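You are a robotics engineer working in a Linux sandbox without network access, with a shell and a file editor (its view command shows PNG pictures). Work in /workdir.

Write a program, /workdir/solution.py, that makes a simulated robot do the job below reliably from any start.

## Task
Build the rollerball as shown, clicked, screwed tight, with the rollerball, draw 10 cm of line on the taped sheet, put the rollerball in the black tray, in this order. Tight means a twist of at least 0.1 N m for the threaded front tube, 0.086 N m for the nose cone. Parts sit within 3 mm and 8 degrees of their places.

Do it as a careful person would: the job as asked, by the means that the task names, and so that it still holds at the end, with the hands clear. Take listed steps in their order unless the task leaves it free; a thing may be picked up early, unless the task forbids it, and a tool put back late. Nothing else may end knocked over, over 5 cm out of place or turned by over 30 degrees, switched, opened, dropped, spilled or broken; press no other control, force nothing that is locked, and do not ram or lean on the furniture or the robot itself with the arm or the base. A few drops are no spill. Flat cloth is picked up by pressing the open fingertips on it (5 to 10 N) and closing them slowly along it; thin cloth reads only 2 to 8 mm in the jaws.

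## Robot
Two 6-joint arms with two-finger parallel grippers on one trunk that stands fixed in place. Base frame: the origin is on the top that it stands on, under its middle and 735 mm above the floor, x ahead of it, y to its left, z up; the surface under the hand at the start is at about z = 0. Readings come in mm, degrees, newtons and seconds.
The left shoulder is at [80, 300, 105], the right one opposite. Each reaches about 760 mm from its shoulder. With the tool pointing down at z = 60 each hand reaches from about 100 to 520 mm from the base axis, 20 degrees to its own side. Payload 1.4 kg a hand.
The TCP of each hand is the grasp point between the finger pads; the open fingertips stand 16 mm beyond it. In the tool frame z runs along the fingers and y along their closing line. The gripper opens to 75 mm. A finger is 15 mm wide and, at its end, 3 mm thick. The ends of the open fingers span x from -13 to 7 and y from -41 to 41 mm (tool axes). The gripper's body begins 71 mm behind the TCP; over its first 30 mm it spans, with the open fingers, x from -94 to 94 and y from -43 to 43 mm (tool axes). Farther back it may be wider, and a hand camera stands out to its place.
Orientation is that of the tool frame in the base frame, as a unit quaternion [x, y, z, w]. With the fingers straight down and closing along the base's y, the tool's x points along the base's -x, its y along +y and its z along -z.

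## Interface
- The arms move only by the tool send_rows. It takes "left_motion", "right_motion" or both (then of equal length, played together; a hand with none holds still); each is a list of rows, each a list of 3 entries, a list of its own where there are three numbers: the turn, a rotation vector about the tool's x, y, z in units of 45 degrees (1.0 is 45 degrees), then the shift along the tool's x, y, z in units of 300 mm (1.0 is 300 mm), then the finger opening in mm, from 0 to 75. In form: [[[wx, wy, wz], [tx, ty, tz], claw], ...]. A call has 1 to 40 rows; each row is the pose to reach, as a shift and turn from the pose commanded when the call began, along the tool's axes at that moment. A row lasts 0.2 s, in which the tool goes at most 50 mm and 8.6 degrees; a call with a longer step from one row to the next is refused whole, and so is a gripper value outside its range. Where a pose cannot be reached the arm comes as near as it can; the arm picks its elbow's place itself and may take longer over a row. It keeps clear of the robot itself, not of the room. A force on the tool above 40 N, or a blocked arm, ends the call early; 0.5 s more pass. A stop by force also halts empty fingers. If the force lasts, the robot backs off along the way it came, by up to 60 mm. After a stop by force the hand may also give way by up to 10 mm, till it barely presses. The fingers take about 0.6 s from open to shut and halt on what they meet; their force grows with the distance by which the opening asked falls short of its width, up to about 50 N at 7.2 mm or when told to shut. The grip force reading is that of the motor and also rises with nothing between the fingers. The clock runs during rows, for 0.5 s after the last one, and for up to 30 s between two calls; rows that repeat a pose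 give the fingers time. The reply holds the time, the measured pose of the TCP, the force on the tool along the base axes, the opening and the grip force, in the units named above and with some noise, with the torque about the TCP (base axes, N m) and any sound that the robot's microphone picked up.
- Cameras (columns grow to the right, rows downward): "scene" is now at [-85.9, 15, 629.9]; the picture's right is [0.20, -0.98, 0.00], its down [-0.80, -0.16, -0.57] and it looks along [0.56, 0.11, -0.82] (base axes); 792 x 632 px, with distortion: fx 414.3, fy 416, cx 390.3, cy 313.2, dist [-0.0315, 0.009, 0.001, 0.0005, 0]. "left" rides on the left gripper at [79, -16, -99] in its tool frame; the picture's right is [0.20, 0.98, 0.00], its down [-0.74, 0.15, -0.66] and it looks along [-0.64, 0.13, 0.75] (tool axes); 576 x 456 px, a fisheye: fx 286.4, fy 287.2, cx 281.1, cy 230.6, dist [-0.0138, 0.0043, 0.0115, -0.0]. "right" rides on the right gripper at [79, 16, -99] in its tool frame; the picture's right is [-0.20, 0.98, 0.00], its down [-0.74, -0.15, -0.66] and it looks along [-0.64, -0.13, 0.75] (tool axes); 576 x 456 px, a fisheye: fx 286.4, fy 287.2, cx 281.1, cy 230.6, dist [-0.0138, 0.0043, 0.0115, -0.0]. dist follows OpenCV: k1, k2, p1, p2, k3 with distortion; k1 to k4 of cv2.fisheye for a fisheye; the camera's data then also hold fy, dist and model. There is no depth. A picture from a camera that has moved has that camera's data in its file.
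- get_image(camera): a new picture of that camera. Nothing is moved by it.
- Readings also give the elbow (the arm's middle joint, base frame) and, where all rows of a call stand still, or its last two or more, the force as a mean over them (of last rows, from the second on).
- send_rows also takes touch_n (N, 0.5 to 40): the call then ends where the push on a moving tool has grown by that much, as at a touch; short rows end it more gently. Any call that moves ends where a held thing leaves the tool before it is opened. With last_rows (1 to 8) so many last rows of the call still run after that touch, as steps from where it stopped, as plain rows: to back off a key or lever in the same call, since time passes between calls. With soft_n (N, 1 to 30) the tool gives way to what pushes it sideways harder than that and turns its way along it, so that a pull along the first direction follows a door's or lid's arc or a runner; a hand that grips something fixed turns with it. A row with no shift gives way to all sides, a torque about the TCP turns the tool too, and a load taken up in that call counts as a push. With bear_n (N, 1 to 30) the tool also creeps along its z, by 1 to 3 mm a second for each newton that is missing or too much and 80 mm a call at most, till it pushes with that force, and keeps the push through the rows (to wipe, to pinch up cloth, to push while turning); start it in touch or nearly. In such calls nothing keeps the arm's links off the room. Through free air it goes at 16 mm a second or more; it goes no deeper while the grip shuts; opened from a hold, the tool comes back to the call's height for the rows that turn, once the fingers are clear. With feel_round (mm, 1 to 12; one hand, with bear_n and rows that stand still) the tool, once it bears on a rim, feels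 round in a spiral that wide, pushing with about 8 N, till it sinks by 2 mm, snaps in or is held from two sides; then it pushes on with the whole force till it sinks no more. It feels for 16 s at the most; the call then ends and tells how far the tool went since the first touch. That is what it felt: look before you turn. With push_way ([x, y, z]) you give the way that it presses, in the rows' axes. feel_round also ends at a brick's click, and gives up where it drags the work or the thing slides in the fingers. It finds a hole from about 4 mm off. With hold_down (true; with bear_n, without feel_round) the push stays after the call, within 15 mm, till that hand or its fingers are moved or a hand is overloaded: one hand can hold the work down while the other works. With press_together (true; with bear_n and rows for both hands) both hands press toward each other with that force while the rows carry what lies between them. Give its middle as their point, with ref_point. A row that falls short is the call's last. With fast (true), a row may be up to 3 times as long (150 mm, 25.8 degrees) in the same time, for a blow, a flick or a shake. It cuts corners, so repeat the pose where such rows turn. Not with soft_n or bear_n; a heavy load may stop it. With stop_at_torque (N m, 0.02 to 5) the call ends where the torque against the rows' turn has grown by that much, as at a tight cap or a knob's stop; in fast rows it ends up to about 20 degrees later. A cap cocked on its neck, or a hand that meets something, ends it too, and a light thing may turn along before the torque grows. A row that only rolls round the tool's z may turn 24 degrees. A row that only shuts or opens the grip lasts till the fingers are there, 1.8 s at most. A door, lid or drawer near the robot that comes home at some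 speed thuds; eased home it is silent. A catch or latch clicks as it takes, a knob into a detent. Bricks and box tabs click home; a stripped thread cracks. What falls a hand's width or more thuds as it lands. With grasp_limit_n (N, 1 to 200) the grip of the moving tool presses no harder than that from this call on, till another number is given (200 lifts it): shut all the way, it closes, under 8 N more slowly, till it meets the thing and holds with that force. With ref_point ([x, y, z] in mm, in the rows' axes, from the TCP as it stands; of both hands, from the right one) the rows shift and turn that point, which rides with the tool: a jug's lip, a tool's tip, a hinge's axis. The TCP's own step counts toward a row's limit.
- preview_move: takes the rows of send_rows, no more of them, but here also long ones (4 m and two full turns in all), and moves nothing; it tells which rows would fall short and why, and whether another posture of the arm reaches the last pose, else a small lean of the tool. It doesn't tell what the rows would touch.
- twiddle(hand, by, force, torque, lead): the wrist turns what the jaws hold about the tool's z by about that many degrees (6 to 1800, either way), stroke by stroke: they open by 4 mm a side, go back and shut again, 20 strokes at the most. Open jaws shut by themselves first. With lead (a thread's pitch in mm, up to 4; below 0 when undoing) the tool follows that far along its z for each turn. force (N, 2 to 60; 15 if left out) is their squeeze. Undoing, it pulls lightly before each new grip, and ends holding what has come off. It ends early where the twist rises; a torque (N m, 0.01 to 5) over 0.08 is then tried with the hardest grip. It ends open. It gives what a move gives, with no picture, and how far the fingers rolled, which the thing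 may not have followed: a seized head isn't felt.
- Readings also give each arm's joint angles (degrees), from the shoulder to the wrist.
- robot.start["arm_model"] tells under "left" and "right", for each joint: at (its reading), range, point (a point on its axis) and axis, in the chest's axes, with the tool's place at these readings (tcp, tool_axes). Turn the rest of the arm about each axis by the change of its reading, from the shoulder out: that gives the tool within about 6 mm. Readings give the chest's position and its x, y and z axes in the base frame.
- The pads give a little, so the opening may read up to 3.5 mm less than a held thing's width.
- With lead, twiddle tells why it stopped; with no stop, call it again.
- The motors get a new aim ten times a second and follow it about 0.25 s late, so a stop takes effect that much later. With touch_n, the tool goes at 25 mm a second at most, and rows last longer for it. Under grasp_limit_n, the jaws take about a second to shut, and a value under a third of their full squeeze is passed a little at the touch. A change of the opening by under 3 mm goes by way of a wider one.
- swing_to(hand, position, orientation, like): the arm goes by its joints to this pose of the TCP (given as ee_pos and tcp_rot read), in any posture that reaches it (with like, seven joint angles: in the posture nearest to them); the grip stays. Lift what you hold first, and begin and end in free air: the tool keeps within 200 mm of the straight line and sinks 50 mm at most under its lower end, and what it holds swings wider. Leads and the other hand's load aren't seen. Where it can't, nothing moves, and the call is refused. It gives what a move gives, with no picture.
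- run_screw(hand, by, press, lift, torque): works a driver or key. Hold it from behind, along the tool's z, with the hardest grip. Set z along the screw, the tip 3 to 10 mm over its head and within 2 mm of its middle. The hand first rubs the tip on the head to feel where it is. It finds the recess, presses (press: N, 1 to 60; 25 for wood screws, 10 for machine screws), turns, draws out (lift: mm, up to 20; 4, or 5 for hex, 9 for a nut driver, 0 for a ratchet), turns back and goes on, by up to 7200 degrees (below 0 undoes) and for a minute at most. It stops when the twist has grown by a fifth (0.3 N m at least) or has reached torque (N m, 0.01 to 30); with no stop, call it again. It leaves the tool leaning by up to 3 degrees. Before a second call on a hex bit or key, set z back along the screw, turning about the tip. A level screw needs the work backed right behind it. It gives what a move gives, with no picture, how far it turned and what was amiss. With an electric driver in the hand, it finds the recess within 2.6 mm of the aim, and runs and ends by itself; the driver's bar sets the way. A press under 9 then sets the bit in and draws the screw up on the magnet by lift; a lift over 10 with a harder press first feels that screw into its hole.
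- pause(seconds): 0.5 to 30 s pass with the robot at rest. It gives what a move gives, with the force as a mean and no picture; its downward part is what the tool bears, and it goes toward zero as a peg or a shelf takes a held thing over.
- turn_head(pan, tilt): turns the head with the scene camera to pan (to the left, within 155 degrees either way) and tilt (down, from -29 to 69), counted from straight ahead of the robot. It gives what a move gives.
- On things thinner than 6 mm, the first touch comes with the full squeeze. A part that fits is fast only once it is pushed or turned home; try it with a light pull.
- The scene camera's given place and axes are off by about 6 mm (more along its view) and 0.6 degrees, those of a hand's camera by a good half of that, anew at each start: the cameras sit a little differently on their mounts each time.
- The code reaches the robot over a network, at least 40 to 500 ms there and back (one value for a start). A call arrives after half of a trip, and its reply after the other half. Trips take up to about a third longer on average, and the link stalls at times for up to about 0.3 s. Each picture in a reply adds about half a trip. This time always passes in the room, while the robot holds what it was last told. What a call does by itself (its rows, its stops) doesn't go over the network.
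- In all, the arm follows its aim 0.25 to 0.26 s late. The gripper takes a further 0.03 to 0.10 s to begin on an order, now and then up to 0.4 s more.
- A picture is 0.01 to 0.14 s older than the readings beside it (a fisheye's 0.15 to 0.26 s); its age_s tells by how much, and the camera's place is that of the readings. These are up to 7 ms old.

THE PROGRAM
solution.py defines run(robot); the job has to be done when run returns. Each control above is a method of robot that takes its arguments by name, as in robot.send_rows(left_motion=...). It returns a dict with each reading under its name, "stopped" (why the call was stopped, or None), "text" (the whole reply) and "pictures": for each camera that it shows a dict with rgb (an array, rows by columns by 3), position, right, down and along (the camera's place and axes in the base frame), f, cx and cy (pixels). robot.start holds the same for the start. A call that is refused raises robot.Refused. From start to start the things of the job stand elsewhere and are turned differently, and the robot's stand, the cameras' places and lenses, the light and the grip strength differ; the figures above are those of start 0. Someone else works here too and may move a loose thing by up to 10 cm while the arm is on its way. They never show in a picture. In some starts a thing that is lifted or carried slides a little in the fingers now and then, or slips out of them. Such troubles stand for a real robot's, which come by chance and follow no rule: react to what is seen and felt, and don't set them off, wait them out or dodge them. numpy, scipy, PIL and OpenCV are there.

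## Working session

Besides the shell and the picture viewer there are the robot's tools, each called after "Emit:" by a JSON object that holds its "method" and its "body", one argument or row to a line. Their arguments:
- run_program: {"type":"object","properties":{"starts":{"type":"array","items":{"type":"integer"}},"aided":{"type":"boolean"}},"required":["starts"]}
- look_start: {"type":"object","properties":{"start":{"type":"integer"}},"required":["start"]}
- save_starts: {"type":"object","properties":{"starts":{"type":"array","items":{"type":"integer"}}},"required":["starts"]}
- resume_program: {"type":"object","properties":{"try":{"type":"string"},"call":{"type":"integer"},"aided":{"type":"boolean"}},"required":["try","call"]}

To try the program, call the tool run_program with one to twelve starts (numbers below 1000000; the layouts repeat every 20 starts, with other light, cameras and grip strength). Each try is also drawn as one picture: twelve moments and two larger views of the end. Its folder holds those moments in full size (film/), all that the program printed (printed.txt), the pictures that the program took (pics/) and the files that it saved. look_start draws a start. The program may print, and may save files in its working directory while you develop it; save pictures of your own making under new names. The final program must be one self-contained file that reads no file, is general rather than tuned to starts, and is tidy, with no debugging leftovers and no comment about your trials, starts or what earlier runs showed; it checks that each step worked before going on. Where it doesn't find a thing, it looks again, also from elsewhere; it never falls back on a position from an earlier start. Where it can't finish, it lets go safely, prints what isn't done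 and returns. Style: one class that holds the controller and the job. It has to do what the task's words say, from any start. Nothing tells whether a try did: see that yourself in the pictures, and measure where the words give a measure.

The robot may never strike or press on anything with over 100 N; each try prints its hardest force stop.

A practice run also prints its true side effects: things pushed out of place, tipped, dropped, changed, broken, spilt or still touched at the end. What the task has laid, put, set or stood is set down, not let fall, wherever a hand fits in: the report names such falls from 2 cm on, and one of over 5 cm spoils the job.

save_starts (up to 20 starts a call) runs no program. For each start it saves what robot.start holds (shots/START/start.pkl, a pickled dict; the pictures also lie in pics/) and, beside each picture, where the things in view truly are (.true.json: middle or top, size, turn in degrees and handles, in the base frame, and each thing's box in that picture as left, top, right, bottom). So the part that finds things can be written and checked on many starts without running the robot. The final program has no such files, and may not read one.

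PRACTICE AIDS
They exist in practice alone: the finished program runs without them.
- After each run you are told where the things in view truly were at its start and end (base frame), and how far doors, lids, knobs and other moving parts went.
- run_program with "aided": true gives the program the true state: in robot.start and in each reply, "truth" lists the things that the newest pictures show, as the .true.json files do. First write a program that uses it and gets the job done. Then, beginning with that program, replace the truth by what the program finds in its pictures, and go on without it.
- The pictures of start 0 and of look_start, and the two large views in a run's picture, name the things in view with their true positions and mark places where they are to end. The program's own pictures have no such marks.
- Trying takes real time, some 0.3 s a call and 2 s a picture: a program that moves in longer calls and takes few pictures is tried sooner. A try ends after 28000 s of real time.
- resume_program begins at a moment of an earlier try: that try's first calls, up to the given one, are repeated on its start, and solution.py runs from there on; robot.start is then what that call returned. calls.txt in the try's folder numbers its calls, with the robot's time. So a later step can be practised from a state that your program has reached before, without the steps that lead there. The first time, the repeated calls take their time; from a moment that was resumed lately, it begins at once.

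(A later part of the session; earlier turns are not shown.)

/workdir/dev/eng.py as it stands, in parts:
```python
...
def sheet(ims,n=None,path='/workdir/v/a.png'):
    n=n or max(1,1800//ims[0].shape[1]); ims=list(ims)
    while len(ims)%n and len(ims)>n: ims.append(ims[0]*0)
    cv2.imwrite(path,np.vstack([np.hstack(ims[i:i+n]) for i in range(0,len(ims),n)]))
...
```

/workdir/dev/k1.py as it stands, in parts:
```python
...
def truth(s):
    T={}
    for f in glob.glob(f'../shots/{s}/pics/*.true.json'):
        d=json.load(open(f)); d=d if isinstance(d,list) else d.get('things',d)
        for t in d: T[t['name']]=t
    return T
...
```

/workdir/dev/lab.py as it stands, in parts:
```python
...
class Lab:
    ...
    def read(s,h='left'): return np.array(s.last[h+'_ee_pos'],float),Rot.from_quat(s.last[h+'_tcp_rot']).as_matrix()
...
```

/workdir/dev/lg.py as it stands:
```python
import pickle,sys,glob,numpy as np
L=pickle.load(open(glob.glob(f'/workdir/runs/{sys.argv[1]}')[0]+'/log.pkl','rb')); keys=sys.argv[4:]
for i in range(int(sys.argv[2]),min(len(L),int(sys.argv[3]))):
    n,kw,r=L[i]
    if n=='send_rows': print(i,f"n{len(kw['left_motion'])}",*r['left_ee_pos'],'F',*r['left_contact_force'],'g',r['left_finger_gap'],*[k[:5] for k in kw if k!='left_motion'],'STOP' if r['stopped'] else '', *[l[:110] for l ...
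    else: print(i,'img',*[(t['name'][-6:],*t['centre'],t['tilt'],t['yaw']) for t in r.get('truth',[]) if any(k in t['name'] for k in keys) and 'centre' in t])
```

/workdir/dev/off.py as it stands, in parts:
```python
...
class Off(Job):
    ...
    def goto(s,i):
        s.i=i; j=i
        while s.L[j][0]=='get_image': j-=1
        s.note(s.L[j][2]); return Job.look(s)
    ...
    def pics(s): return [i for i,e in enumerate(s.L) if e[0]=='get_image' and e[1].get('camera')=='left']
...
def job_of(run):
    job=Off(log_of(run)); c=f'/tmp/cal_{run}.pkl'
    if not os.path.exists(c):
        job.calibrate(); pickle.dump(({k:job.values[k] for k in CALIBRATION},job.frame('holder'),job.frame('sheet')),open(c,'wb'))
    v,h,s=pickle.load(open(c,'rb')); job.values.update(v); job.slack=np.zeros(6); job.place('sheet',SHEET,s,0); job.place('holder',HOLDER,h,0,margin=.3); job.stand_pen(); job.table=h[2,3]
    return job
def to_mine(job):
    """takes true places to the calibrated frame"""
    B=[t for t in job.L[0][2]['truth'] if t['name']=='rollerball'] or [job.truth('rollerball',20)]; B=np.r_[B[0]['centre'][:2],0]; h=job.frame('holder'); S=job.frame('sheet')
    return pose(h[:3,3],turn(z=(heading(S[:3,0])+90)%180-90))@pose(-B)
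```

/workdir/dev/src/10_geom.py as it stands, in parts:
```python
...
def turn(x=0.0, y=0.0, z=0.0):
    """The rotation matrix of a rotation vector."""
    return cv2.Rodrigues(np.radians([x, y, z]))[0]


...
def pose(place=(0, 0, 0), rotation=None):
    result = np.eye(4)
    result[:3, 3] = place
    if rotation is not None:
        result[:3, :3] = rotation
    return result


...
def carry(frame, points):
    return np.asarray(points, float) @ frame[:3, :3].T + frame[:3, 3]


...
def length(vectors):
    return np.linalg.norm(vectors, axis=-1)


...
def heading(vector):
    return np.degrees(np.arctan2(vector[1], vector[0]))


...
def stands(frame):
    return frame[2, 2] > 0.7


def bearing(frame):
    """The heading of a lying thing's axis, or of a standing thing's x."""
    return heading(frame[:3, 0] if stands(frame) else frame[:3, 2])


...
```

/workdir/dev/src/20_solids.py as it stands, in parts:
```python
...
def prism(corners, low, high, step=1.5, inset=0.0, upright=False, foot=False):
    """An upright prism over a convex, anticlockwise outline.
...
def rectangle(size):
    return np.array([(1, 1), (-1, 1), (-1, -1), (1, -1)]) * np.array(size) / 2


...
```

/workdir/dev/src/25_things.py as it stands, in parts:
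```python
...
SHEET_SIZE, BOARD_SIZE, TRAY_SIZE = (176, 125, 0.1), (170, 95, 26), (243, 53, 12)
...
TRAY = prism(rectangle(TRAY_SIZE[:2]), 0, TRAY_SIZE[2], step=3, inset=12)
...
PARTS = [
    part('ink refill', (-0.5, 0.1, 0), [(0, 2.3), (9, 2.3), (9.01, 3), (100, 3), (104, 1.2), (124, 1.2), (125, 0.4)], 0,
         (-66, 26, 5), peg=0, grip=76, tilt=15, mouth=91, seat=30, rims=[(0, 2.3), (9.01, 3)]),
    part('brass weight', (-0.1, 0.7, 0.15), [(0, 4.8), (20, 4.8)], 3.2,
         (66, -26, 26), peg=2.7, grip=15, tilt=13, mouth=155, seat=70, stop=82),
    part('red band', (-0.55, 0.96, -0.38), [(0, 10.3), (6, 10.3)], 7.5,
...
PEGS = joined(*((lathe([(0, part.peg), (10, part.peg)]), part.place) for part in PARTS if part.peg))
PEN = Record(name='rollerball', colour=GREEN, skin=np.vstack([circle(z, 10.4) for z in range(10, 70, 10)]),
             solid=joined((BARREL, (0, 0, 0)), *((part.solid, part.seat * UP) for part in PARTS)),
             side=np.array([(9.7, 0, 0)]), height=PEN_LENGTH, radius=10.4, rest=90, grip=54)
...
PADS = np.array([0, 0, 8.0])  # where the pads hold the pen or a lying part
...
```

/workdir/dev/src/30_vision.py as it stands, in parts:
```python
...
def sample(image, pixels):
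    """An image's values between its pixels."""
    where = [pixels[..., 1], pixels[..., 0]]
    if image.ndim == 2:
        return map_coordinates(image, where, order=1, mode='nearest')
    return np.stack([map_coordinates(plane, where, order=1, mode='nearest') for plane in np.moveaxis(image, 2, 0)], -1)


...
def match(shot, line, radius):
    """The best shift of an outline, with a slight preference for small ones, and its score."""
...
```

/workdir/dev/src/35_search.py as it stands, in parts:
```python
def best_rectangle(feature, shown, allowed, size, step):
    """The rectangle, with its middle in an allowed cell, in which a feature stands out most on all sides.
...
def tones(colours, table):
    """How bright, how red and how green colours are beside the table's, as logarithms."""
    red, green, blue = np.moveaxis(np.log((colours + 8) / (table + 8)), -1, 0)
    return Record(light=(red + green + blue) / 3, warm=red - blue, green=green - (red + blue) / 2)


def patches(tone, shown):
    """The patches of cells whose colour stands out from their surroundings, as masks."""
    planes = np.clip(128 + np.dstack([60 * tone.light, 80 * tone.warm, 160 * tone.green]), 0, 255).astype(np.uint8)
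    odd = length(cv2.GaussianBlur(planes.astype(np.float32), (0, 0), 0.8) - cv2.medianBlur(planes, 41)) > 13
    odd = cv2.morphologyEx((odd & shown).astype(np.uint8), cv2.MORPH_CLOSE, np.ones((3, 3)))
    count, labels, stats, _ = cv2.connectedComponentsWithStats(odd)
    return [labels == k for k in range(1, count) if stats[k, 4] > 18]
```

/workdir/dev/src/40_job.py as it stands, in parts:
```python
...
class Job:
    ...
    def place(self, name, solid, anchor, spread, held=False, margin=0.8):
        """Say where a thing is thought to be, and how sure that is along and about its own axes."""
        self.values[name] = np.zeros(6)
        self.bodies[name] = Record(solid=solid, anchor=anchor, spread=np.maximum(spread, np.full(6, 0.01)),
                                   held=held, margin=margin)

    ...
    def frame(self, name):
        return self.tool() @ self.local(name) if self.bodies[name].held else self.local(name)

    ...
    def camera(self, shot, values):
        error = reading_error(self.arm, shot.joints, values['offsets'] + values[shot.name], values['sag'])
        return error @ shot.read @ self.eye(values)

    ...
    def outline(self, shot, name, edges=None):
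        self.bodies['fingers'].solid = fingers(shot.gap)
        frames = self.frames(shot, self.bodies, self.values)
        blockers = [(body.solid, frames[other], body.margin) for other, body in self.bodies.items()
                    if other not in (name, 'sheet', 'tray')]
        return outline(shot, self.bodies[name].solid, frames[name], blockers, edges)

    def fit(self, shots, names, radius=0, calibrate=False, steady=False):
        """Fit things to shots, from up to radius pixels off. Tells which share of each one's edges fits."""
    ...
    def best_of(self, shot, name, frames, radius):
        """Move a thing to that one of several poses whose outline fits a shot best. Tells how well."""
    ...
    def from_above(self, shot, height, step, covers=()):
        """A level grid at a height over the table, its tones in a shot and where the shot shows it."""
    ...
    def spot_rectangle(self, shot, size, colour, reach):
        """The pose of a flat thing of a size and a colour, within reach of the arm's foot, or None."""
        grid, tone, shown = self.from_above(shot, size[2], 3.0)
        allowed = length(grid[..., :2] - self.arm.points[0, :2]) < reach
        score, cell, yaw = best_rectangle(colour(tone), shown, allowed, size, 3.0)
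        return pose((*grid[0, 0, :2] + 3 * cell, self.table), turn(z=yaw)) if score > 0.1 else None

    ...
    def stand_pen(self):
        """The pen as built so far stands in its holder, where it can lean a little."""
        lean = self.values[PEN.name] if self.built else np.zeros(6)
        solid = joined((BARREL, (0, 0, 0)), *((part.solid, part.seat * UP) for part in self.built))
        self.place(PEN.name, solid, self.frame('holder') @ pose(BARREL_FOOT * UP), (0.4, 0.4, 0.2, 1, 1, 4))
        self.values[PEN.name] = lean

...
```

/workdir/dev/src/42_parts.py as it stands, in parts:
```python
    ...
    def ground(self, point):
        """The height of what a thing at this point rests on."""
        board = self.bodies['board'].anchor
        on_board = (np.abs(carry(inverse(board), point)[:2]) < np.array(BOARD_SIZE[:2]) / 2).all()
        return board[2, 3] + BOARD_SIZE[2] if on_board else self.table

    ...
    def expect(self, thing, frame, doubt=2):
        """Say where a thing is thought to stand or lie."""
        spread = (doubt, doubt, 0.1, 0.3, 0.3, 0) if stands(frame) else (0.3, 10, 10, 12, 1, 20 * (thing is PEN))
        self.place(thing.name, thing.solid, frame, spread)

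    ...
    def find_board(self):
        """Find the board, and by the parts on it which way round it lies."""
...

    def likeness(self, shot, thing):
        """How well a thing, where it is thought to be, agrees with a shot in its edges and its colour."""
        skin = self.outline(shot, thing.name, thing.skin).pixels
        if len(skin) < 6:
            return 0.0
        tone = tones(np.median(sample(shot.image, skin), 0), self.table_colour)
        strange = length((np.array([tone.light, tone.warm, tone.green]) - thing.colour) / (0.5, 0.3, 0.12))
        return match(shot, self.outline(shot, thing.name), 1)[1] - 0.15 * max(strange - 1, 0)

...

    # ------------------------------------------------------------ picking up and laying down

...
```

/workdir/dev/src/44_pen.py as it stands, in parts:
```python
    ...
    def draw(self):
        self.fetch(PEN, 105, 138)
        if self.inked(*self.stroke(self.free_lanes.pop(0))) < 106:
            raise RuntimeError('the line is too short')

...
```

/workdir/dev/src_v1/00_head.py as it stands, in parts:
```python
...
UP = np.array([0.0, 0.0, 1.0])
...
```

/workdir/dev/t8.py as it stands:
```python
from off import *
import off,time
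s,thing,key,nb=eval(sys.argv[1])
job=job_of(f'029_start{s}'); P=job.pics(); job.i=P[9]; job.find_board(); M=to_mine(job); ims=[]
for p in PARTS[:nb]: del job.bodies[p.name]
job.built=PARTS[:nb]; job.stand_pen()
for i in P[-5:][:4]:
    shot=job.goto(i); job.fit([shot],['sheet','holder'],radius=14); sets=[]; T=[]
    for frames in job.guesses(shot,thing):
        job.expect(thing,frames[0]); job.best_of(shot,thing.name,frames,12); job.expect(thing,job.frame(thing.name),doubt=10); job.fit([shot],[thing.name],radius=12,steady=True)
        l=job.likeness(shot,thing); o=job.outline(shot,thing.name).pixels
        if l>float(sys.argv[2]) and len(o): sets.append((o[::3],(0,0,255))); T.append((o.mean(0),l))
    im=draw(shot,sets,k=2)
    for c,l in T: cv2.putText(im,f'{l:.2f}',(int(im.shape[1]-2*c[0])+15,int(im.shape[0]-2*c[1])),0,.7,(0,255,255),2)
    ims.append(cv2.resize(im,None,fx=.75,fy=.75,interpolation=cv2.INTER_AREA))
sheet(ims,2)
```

View /workdir/v/a.png

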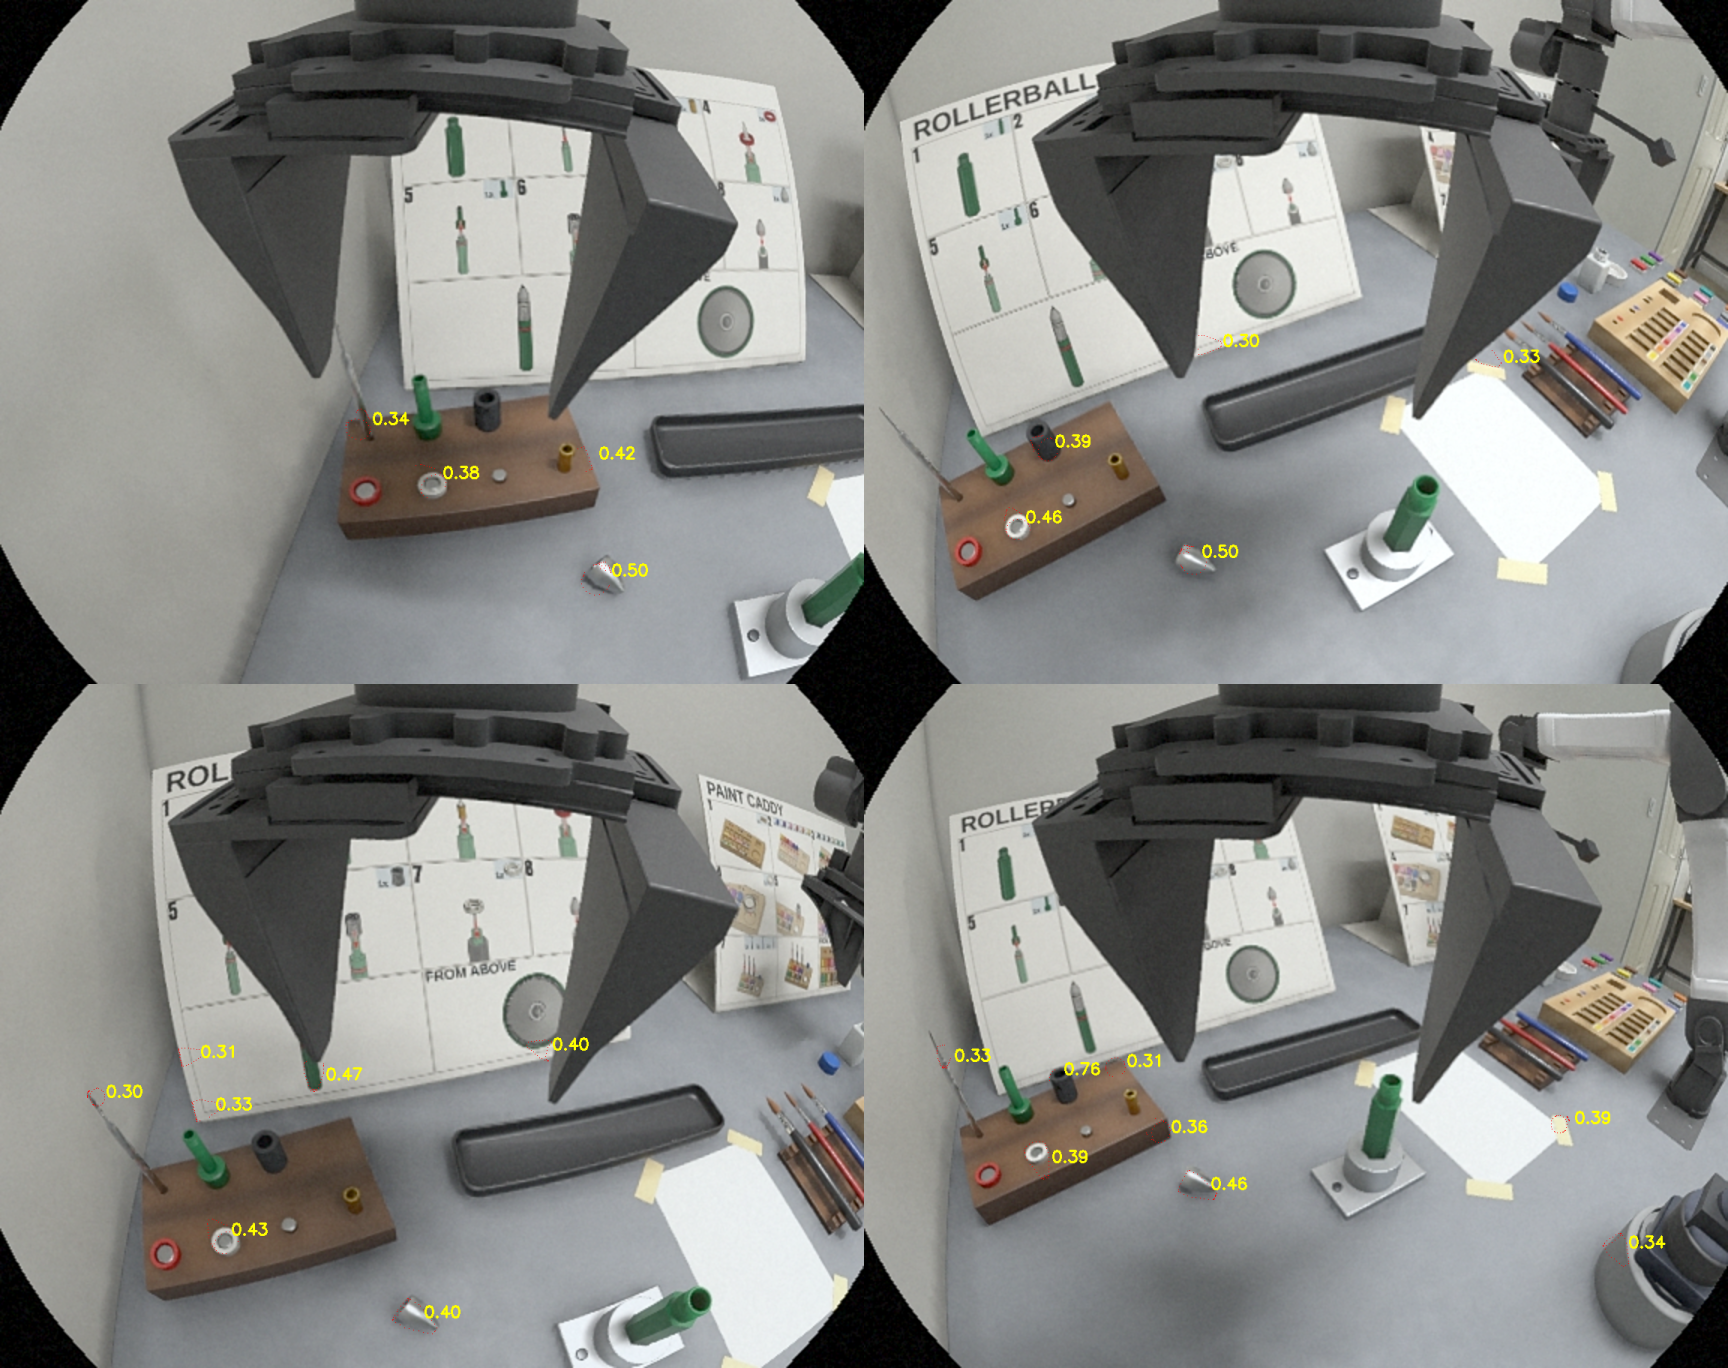

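```bash
cd /workdir/dev; python3 t8.py "(119,PEN,'rollerball',7)" -1; python3 lg.py 029_start119 330 420 rollerball cone | tail -32
```

```text
332 n23 283.7 294.5 109.8 F -1.2 1.4 -0.9 g 18.7 
333 n12 309.9 237.9 91.7 F -2.5 1.8 -0.9 g 18.7 
334 n2 309.6 237.7 68.9 F -1.8 2.0 -0.6 g 18.7 
335 n2 309.9 239.0 38.1 F -1.1 1.6 -0.6 g 18.7 touch 
336 n2 309.6 239.3 36.8 F 0.3 0.0 -1.3 g 18.5 touch STOP
337 n2 310.0 240.2 36.4 F 0.1 -0.1 -1.5 g 18.5 touch STOP
338 n3 309.9 239.4 36.9 F -0.3 1.6 -0.6 g 31.5 grasp 
339 n2 310.0 239.2 60.6 F 0.3 0.1 -1.4 g 31.5 
340 n3 310.4 238.7 93.0 F 0.5 0.0 -0.9 g 31.5 
341 n6 311.0 244.4 91.7 F 2.1 -0.9 -0.2 g 42.5 
342 n2 310.9 244.5 76.7 F -0.8 0.5 0.7 g 42.5 
343 img ('e cone', 288.0, 161.0, 10.0, 91, -16.0) ('erball', 312.0, 249.0, 11.0, 91, 166.0)
344 n2 308.8 244.8 47.0 F 0.8 -0.9 0.8 g 42.5 
345 n2 309.0 244.4 21.7 F -2.1 1.4 0.3 g 42.5 
346 img ('e cone', 288.0, 161.0, 10.0, 91, -16.0) ('erball', 312.0, 249.0, 11.0, 91, 166.0)
347 n2 308.7 245.2 18.1 F 0.9 0.7 -0.2 g 42.5 
348 n3 308.7 245.2 18.1 F 0.1 0.5 -0.1 g 17.4 grasp 
349 n6 308.6 245.7 56.7 F -0.2 0.6 -1.7 g 17.4 
350 img ('e cone', 288.0, 161.0, 48.0, 91, -16.0) ('erball', 311.0, 249.0, 49.0, 91, 166.0)
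351 n3 309.0 245.3 91.1 F -2.7 -0.1 -2.6 g 0.0  heard: thud
352 n2 309.2 245.2 91.0 F -0.1 -0.1 0.3 g 0.0 STOP stopped in row 1 (left hand): the held thing left the tool; the commanded pose is now the measured one
353 img ('e cone', 291.0, 175.0, 11.0, 89, -3.0) ('erball', 312.0, 264.0, 10.0, 89, 166.0)
354 n18 288.9 530.1 194.4 F -1.3 -1.7 -0.9 g 74.6 
355 img ('e cone', 289.0, 165.0, 11.0, 89, -4.0) ('erball', 311.0, 254.0, 10.0, 89, 165.0)
356 n5 291.8 418.9 194.6 F 1.2 1.0 1.3 g 74.6 
357 img ('e cone', 289.0, 157.0, 11.0, 89, -5.0) ('erball', 310.0, 247.0, 10.0, 89, 166.0)
358 n4 360.8 460.6 193.9 F -0.9 -1.9 -1.2 g 74.6 
359 img ('e cone', 288.0, 153.0, 11.0, 89, -5.0) ('erball', 310.0, 242.0, 10.0, 89, 166.0)
360 n6 220.6 459.7 195.3 F 0.8 1.3 1.3 g 74.6 
361 img ('e cone', 285.0, 145.0, 11.0, 89, -8.0) ('erball', 309.0, 234.0, 10.0, 89, 165.0)
362 n8 292.3 281.5 196.7 F 0.1 -1.2 -1.6 g 74.6 
363 img ('e cone', 284.0, 143.0, 11.0, 89, -9.0) ('erball', 309.0, 231.0, 10.0, 89, 164.0)
```

View /workdir/v/a.png

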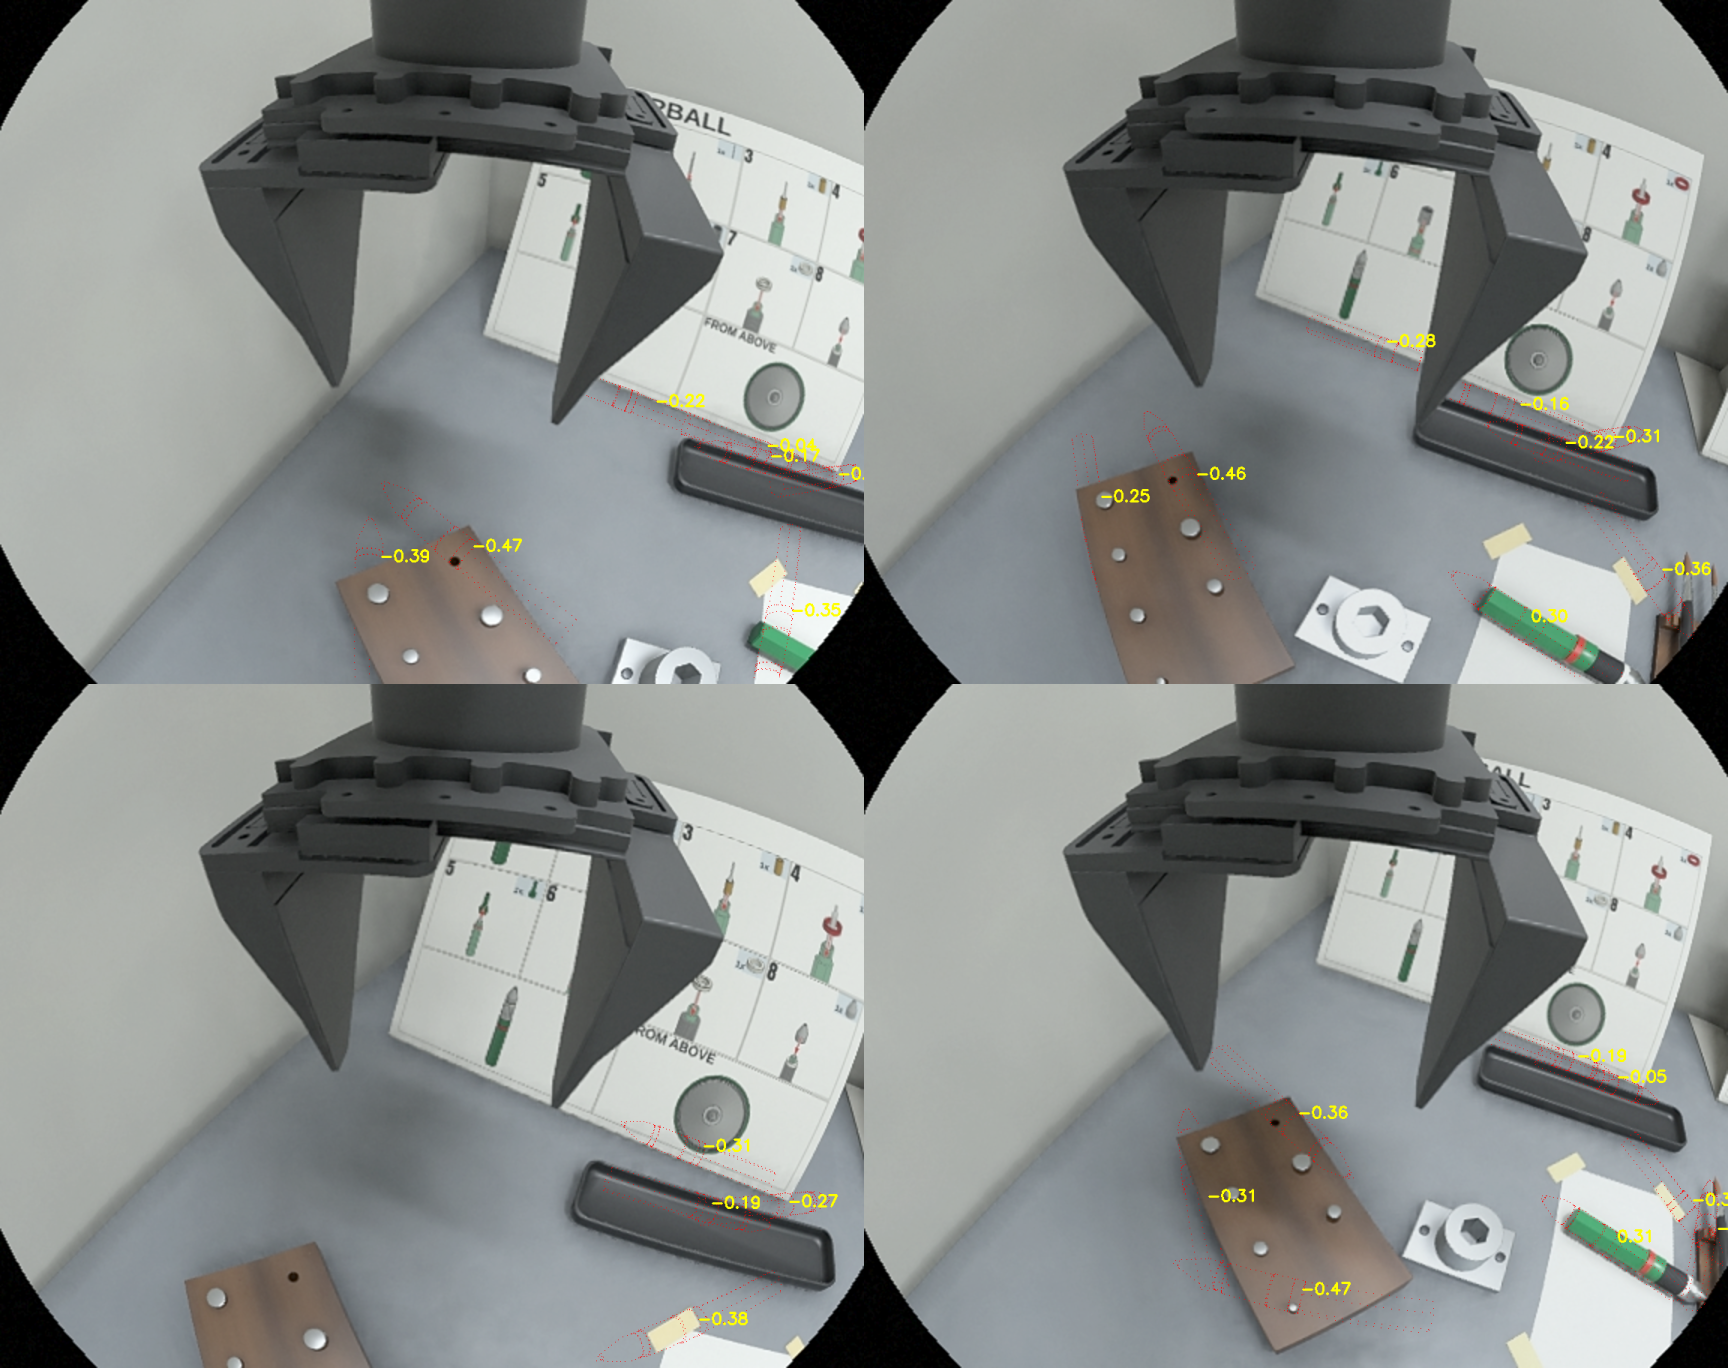

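```bash
cd /workdir/dev; python3 t4.py 029_start101 029_start102 029_start104 029_start107 029_start110; python3 - <<'EOF'
from k1 import truth
for n in range(20):
    T=truth(n); B=T['rollerball']['centre']; t=T['tray']; b=T['pen parts board']
    print(n,B[:2],'tray',[round(t['top'][i]-B[i]) for i in (0,1)],t['yaw'],t.get('size'),'board',[round(b['centre'][i]-B[i]) for i in (0,1)],b['yaw'])
print(list(T))
EOF
```

```text
101 364  -9.7  0.4 -0.2 | 0.99 -10.9 -4.4  0.1 | 0.84  -7.7  4.7 -0.2 | 0.95  -7.7  1.2  0.2 |
102 381  -4.1 -1.7 -0.6 | 0.86  -3.2-10.2 -0.1 | 0.92  -5.2 -3.6 -0.1 | 0.73  -6.7 -5.0 -1.2 |
104 373  -0.1 -2.6  1.5 | 0.45  -1.6 -0.4  1.2 | 0.47  -0.7 -6.2  2.9 | 0.45   0.0 -5.9  2.7 |
104 375   0.3 -5.2 -1.5 | 0.93   0.7 -8.0  0.1 | 0.44   1.3 -5.4 -1.3 | 0.61   2.2 -7.8 -0.5 |
107 367  -4.6 -5.2  1.0 | 0.99 -18.1-16.3 -0.5 | 0.92  -4.6 -7.0 -0.6 | 0.99 -14.7-13.2 -0.7 |
110 382   6.7 -4.2  1.9 | 0.58   4.7 -3.0  1.0 | 0.99  12.5  2.5 -0.1 | 1.00   0.1 -5.6 -0.2 |
110 384   6.9 -3.4 -1.1 | 0.88   5.8  0.6 -0.3 | 0.98  10.7  0.2  0.1 | 0.98   9.6 -6.2 -0.1 |
110 386   4.1  3.4 -1.1 | 0.99   4.7  7.4 -0.3 | 0.94   4.1  3.4 -0.2 | 0.94   2.3 -4.7 -0.2 |
0 [270.0, 160.0] tray [151, -69] -92.0 [239.0, 49.0] board [23, 189] -120.0
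1 [270.0, 160.0] tray [160, -75] -82.0 [239.0, 49.0] board [117, 215] -89.0
2 [270.0, 160.0] tray [165, 28] -79.0 [239.0, 49.0] board [-4, 198] -97.0
3 [270.0, 160.0] tray [183, -58] -89.0 [239.0, 49.0] board [24, 174] -119.0
4 [270.0, 210.0] tray [171, 30] -104.0 [239.0, 49.0] board [-17, 210] -55.0
5 [270.0, 160.0] tray [111, 86] 94.0 [239.0, 49.0] board [-10, 176] -82.0
6 [270.0, 110.0] tray [200, -142] -92.0 [239.0, 49.0] board [41, 197] -119.0
7 [220.0, 110.0] tray [193, -115] -96.0 [239.0, 49.0] board [128, 217] -102.0
8 [220.0, 110.0] tray [179, -62] -85.0 [239.0, 49.0] board [132, 205] -97.0
9 [270.0, 160.0] tray [157, -89] -84.0 [239.0, 49.0] board [-27, 181] -53.0
10 [270.0, 210.0] tray [209, -94] -97.0 [239.0, 49.0] board [30, 181] -126.0
11 [270.0, 160.0] tray [177, -12] -90.0 [239.0, 49.0] board [-33, 190] -50.0
12 [220.0, 110.0] tray [202, -102] -90.0 [239.0, 49.0] board [65, 213] -72.0
13 [220.0, 110.0] tray [152, -52] -91.0 [239.0, 49.0] board [135, 214] -78.0
14 [270.0, 160.0] tray [182, -28] -88.0 [239.0, 49.0] board [8, 188] -77.0
15 [270.0, 160.0] tray [171, -33] -83.0 [239.0, 49.0] board [116, 207] -116.0
16 [270.0, 110.0] tray [180, -102] -88.0 [239.0, 49.0] board [45, 155] -66.0
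17 [270.0, 160.0] tray [155, -88] -83.0 [239.0, 49.0] board [50, 170] -88.0
18 [270.0, 210.0] tray [186, -49] -79.0 [239.0, 49.0] board [47, 189] -56.0
19 [270.0, 360.0] tray [188, -92] -88.0 [239.0, 49.0] board [-35, 124] -124.0
['brass balance weight', 'red band', 'black grip sleeve', 'white ring', 'ink refill', 'threaded front tube', 'nose cone', 'rollerball', 'taped sheet', 'tray', 'mixing dish', 'pen parts board', 'square water flask', 'paint caddy', 'flask cap', 'leaflet']
```

```bash
cd /workdir/dev; cat > t9.py <<'EOF'
from off import *
ims=[]
for run in sys.argv[1:]:
    job=job_of(run); job.bodies.pop('rollerball')
    P=[i for i in job.pics() if i>330 and job.L[i][2]['pictures']['left']['position'][2]<250]
    i=[i for i in P if job.L[i-1][2].get('left_finger_gap',99)<20][-1]
    shot=job.goto(i); t=job.truth('tray'); M=to_mine(job); c=carry(M,t.get('top',t.get('centre')))[:2]; t=dict(yaw=t['yaw']+heading(M[:3,0])); job.place(PEN.name,PEN.solid,pose(PADS,turn(y=300))@pose(-54*UP),(1,.3,2,1,4,0),held=True,margin=2)
    job.fit([shot],[PEN.name],radius=8)
    def err(f): 
        e=turn(z=-t['yaw'])@np.r_[f[:2,3]-c,0]; return f"{e[0]:5.1f}{e[1]:5.1f}{(heading(f[:3,0])-t['yaw']+90)%180-90:5.1f} |"
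    out=[]
    grid,tone,shown=job.from_above(shot,12,3.); print(best_rectangle(np.clip(-tone.light,0,.8),shown,shown|True,TRAY_SIZE,3.)[0])
    f=job.spot_rectangle(shot,TRAY_SIZE,lambda tone:np.clip(-tone.light,0,.8),560)
    if f is None: print(run,i,None); continue
    out.append(err(f))
    job.place('tray',TRAY,f,(1,4,.3,.1,.1,2)); o0=job.outline(shot,'tray').pixels; sh=job.fit([shot],['tray'],radius=4)['tray']; out+=[f'{sh:.2f}',err(job.frame('tray'))]
    print(run[-3:],i,*out)
    o=job.outline(shot,'tray').pixels
    ims.append(draw(shot,[(o,(0,0,255)),(o0,(0,255,0))],k=1))
sheet(ims,3)
EOF
python3 t9.py 029_start101 029_start102 029_start104 029_start107 029_start110
```

```text
0.1780042
101 367 165.1-91.6 80.8 | 0.72 168.2-92.3 80.9 |
0.1762324
102 384 178.9-82.4 89.4 | 0.38 178.6-82.2 88.5 |
0.2409559
104 378  -5.5  6.4-13.5 | 0.11  -5.9  5.7-13.6 |
0.21072051
107 370 207.2-190.8-65.0 | 0.41 207.5-190.5-66.0 |
0.22473812
110 389  23.7 30.8-25.1 | 0.13  24.0 31.5-25.6 |
```

View /workdir/v/a.png

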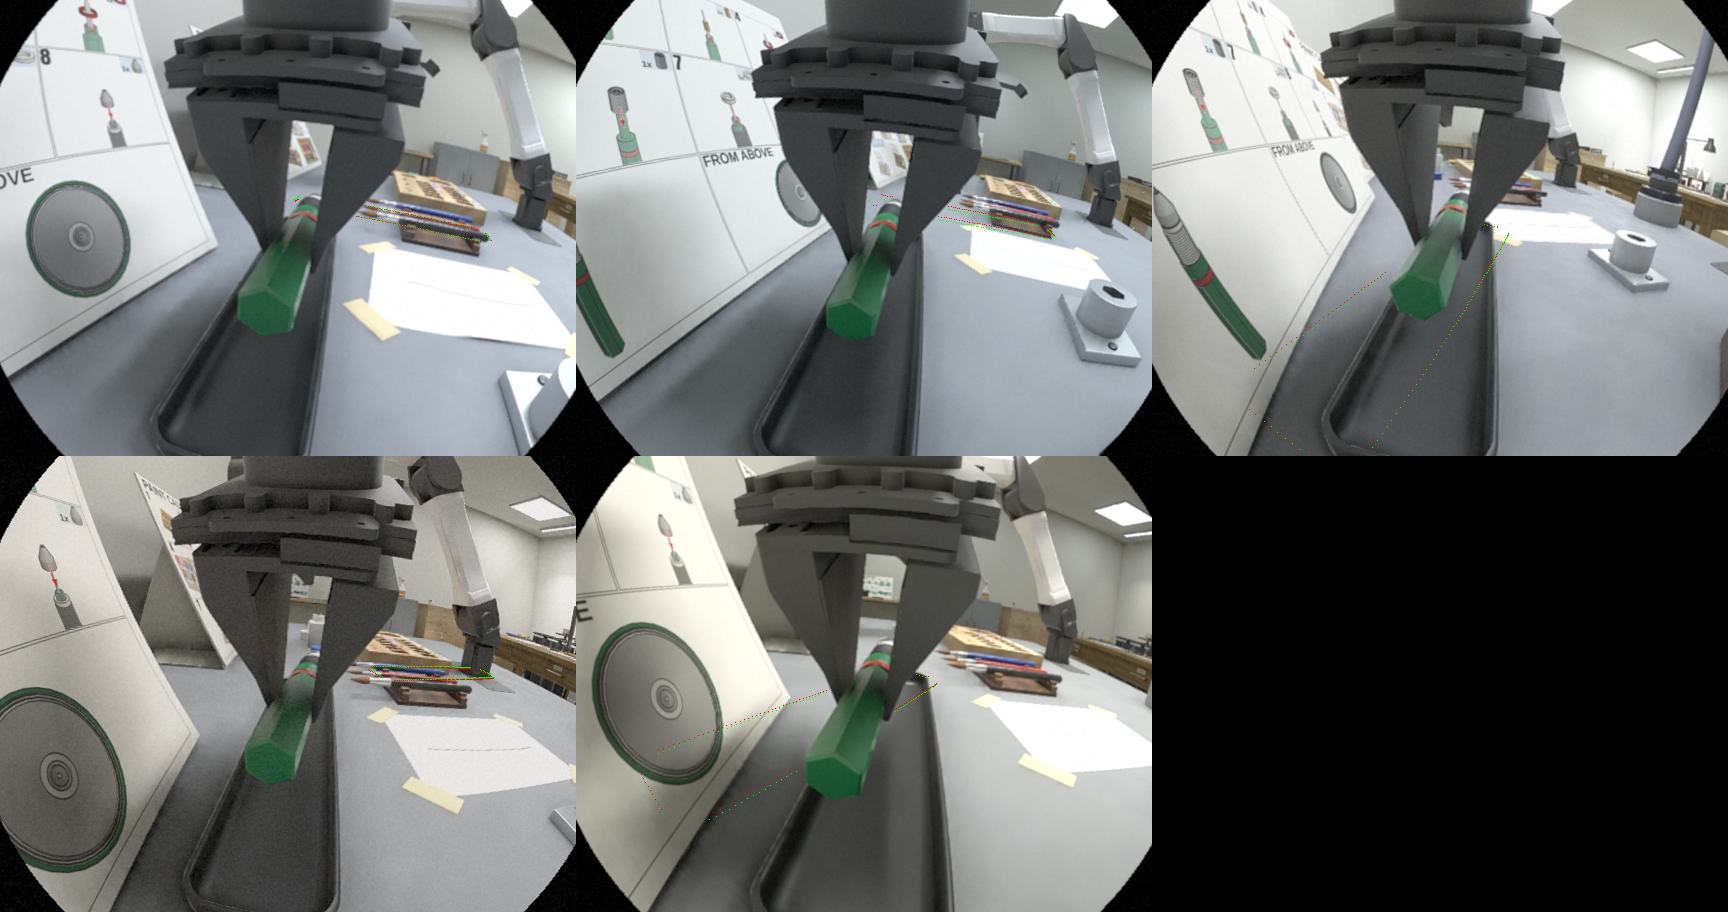

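```bash
cd /workdir/dev; cat > t9.py <<'EOF'
from off import *
import time
ims=[]
TR=prism(rectangle((243,float(sys.argv[1]))),0,float(sys.argv[2]),step=3,inset=12)
for run in (101,102,104,107,110):
    job=job_of(f'029_start{run}'); job.bodies.pop('rollerball')
    P=[i for i in job.pics() if i>330 and job.L[i][2]['pictures']['left']['position'][2]<250]
    i=[i for i in P if job.L[i-1][2].get('left_finger_gap',99)<20][-1]
    shot=job.goto(i); t=job.truth('tray'); M=to_mine(job); c=carry(M,t.get('top',t.get('centre')))[:2]; t=dict(yaw=t['yaw']+heading(M[:3,0])); job.place(PEN.name,PEN.solid,pose(PADS,turn(y=300))@pose(-54*UP),(1,.3,2,1,4,0),held=True,margin=2)
    job.fit([shot],[PEN.name],radius=8)
    def err(f): 
        e=turn(z=-t['yaw'])@np.r_[f[:2,3]-c,0]; return f"{e[0]:4.0f}{e[1]:5.1f}{(heading(f[:3,0])-t['yaw']+90)%180-90:5.1f} |"
    out=[]; t0=time.time()
    for d in ((0,0,0),(8,-9,2),(-8,9,-2),(0,35,0),(0,-35,0),(50,0,0),(-50,0,0)):
        f=pose((*c,job.table),turn(z=t['yaw']))@pose((d[0],d[1],0),turn(z=d[2]))
        job.place('tray',TR,f,(4,2,.3,.1,.1,1))
        sc=job.best_of(shot,'tray',[f@pose((0,y,0),turn(z=a)) for y in range(-16,17,2) for a in (-3,0,3)],3)
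        sh=job.fit([shot],['tray'],radius=3,steady=True)['tray']; out+=[f'{sc:.2f} {sh:.2f}',err(job.frame('tray'))]
        if d==(8,-9,2): ims.append(draw(shot,[(job.outline(shot,'tray').pixels,(0,0,255))],c=(290,110),w=(260,220),k=2))
    print(run,*out,round(time.time()-t0))
sheet(ims,3)
EOF
python3 t9.py 53 12
```

```text
101 0.65 0.89    0  1.4  0.3 | 0.58 0.84    7  1.5  0.3 | 0.67 0.89   -8  1.4  0.4 | 0.27 0.21   -0 50.6 -3.1 | 0.33 0.36   -0-51.6  0.3 | 0.60 0.69   50  1.6  0.3 | 0.63 0.84  -50  1.1  0.4 | 4
102 0.75 0.77    0 -2.6  0.4 | 0.62 0.56    8 -2.2 -0.3 | 0.71 0.91   -8 -2.4  0.3 | 0.41 0.34   -0 46.0 -2.0 | 0.21 0.19    0-51.2  3.1 | 0.70 0.83   50 -2.2  0.3 | 0.70 0.75  -50 -3.0  0.4 | 4
104 0.74 0.83    0 -2.7 -0.1 | 0.66 0.79    8 -2.8 -0.2 | 0.67 0.85   -8 -4.2  0.2 | 0.23 0.26   -0 48.3 -0.3 | 0.23 0.17    3-52.3 -3.0 | 0.62 0.57   50 -2.9 -0.2 | 0.67 0.90  -50 -2.6  0.0 | 5
107 0.60 0.87    1 -1.4  0.2 | 0.56 0.70    8 -1.2  0.1 | 0.52 0.96   -8 -1.5  0.2 | 0.16 0.19   -0 33.6  4.5 | 0.41 0.40   -1-53.5 -0.6 | 0.63 0.75   50 -1.1  0.2 | 0.59 0.86  -50 -1.6  0.2 | 5
110 0.68 0.51    0 -3.7 -1.0 | 0.69 0.54    8 -3.8 -1.0 | 0.64 0.49  -14 -3.6 -1.1 | 0.25 0.18    0 41.0 -2.5 | 0.25 0.16   -0-52.4 -3.5 | 0.63 0.77   50 -5.0 -0.2 | 0.61 0.49  -50 -2.6 -0.8 | 5
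```

```bash
cd /workdir/dev; python3 - <<'EOF'
import re
p='src/42_parts.py'; s=open(p).read()
a=s.index("    def likeness(self"); b=s.index("    # ------------------------------------------------------------ picking up")
new='''    def likeness(self, shot, thing, frame):
        """How well a thing at a pose agrees with a shot in its edges and colour: above 0 is better than chance."""
        self.expect(thing, frame)
        line, skin = self.outline(shot, thing.name), self.outline(shot, thing.name, thing.skin)
        if min(len(line.points), len(skin.points)) < 6:
            return 0.0
        shift, score = match(shot, line, 4)
        colour = np.median(sample(shot.image, skin.pixels + shift), 0)
        strange = strangeness(tones(colour, self.table_colour), thing)
        shown = min(len(line.points) / (1.5 * thing.height + 4 * thing.radius), 1)
        return shown * (score - 0.3 - 0.15 * np.clip(strange - 1, 0, 3))

    def guesses(self, shot, thing):
        """The poses in which a thing might stand or lie where a shot shows patches of its colour."""
        covers = set(self.bodies) - {thing.name, 'sheet', 'board', 'tray'}
        grid, tone, shown = self.from_above(shot, 8, 1.5, covers)
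        shown &= (length(grid[..., :2] - self.arm.points[0, :2]) < 500) & (strangeness(tone, thing) < 2.2)
        eye, centre = self.camera(shot, self.values)[:3, 3], thing.skin[:, 2].mean()
        size = 2 * np.hypot(centre, thing.radius)
        for patch in patches(tone, shown):
            middle = grid[patch].mean(0)
            axis = np.linalg.eigh(np.cov(grid[patch].T))[1][:, -1]
            if not 0.3 * size < np.ptp(grid[patch] @ axis) < 1.6 * size + 20:
                continue
            raised = middle + (eye - middle) * BOARD_SIZE[2] / (eye - middle)[2]
            point = raised if self.ground(raised) > self.table else middle
            yaws = heading(axis) + (np.array([0, -3, 3, 180, 177, 183]) if size > 60 else np.arange(0, 360, 20))
            lying = [self.lying(thing, point + turn(z=yaw)[:, 0] * (thing.grip - centre), yaw) for yaw in yaws]
            for frames in (lying, [pose((*point[:2], self.ground(point)))])[:1 + (size < 60)]:
                self.expect(thing, frames[0])
                self.best_of(shot, thing.name, frames, 14)
                self.expect(thing, self.frame(thing.name), doubt=10)
                self.fit([shot], [thing.name], radius=14, steady=True)
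                yield self.frame(thing.name)

    def search(self, thing):
        """Look all over the table for a thing, until several views agree on where it is."""
        last = self.frame(thing.name)[:3, 3]
        places = self.frame('holder')[:2, 3] + np.array([(x, y) for x in (-50, 30, 110) for y in (-130, -30, 70, 170)])
        places = places[length(places - self.arm.points[0, :2]) > 190]
        shots, frames, scores = [], [], []
        for shot in self.lookouts(places[np.argsort(length(places - last[:2]))]):
            shots.append(shot)
            scores = [score + self.likeness(shot, thing, frame) for score, frame in zip(scores, frames)]
            for frame in list(self.guesses(shot, thing)):
                if self.likeness(shot, thing, frame) > 0:
                    frames.append(frame)
                    scores.append(sum(self.likeness(view, thing, frame) for view in shots)
                                  - 0.5 * sum(length(frame[:3, 3] - miss) < 8 for miss in self.misses))
            print('  search', [(frames[k][:3, 3].round(), 'S' if stands(frames[k]) else round(bearing(frames[k])), round(scores[k], 2)) for k in np.argsort(scores)[::-1][:3]])
            if len(shots) > 2 and max(scores, default=0) > 0.7:
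                break
        found = max(scores, default=0) > 0.15
        self.expect(thing, frames[np.argmax(scores)] if found else pose(last))
        if not found:
            raise RuntimeError(f'the {thing.name} was not found')

'''
s=s[:a]+new+s[b:]; open(p,'w').write(s)
p='src/35_search.py'; s=open(p).read()
s=s.replace('''def patches(''','''def strangeness(tone, thing):
    """How far tones are from a thing's colour, in usual spreads."""
    return length((np.stack([tone.light, tone.warm, tone.green], -1) - thing.colour) / (0.5, 0.3, 0.12))


def patches(''')
open(p,'w').write(s)
p='src/25_things.py'; s=open(p).read()
s=s.replace("for z in range(10, 70, 10)","for z in range(10, 75, 10)")
open(p,'w').write(s)
EOF
cat > t7.py <<'EOF'
from off import *
import off,time
for s,thing,key,nb in eval(sys.argv[1]):
    job=job_of(f'029_start{s}'); P=job.pics(); job.i=P[9]; job.find_board(); M=to_mine(job); t0=time.time()
    for p in PARTS[:nb]: del job.bodies[p.name]
    job.built=PARTS[:nb]; job.stand_pen(); job.i=P[-1]; t=job.truth(key); print(s,key,carry(M,t['centre']),t['tilt'],t['yaw'])
    def lookouts(places):
        for i in P[-5:]:
            shot=job.goto(i); job.fit([shot],['sheet','holder'],radius=14); yield shot
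    job.lookouts=lookouts
    job.search(thing); print(round(time.time()-t0))
EOF
(python3 t7.py "[(113,PARTS[6],'cone',0),(116,PARTS[6],'cone',6)]" > /tmp/o1 2>&1 & python3 t7.py "[(118,PARTS[5],'white',5),(119,PEN,'rollerball',7)]" > /tmp/o2 2>&1; wait); cat /tmp/o1 /tmp/o2 | sed 's/array//g; s/np.float64//g'
```

```text
113 cone [264.35 235.58   8.19] 106 -47.0
  search [(([272., 227.,   1.]), 'S', (0.2)), (([277., 231.,  11.]), -128, (0.17)), (([321., 335.,  35.]), -161, (0.15))]
  search [(([268., 239.,   1.]), 'S', (0.11)), (([272., 227.,   1.]), 'S', (0.08)), (([321., 335.,  35.]), -161, (0.04))]
  search [(([268., 239.,   1.]), 'S', (0.14)), (([272., 246.,  11.]), -126, (0.09)), (([349., -36.,   1.]), 'S', (0.08))]
  search [(([272., 246.,  11.]), -126, (0.22)), (([266., 246.,  11.]), -133, (0.17)), (([397., 331.,  25.]), -3, (0.17))]
  search [(([ 310., -101.,   17.]), -23, (0.38)), (([272., 246.,  11.]), -126, (0.22)), (([ 51., -28.,   6.]), -113, (0.19))]
21
116 cone [317.71 236.08  38.9 ] 0 55.0
  search [(([ 355., -117.,    2.]), -31, (0.17)), (([299., 145.,  12.]), -179, (0.17)), (([320., 235.,  23.]), 'S', (0.13))]
  search [(([298., 145.,  12.]), 179, (0.33)), (([ 355., -117.,    2.]), -31, (0.32)), (([299., 145.,  12.]), -179, (0.31))]
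  search [(([ 355., -117.,    2.]), -31, (0.54)), (([320., 235.,  23.]), 'S', (0.41)), (([319., 236.,  23.]), 'S', (0.39))]
  search [(([ 355., -117.,    2.]), -31, (0.58)), (([298., 145.,  12.]), 179, (0.45)), (([319., 236.,  23.]), 'S', (0.45))]
  search [(([298., 145.,  12.]), 179, (0.64)), (([319., 236.,  23.]), 'S', (0.62)), (([319., 236.,  23.]), 'S', (0.6))]
21
118 white [313.48 399.31  29.72] 0 -88.0
  search [(([315., 399.,  25.]), 'S', (0.53)), (([317., 400.,  33.]), -150, (0.35)), (([571., 227.,  10.]), -104, (0.08))]
  search [(([314., 400.,  25.]), 'S', (1.05)), (([315., 399.,  25.]), 'S', (1.05)), (([317., 400.,  33.]), -150, (0.77))]
  search [(([314., 400.,  25.]), 'S', (1.57)), (([315., 399.,  25.]), 'S', (1.56)), (([313., 400.,  25.]), 'S', (1.56))]
12
119 rollerball [320.19 230.96  10.06] 89 164.0
  search []
  search [(([326., 293.,  10.]), -99, (0.25))]
  search [(([326., 293.,  10.]), -99, (0.25))]
  search [(([326., 293.,  10.]), -99, (0.33)), (([330., 279.,  10.]), -101, (0.04))]
  search [(([326., 293.,  10.]), -99, (0.34)), (([330., 279.,  10.]), -101, (0.27)), (([329., 275.,  10.]), -102, (0.23))]
12
```

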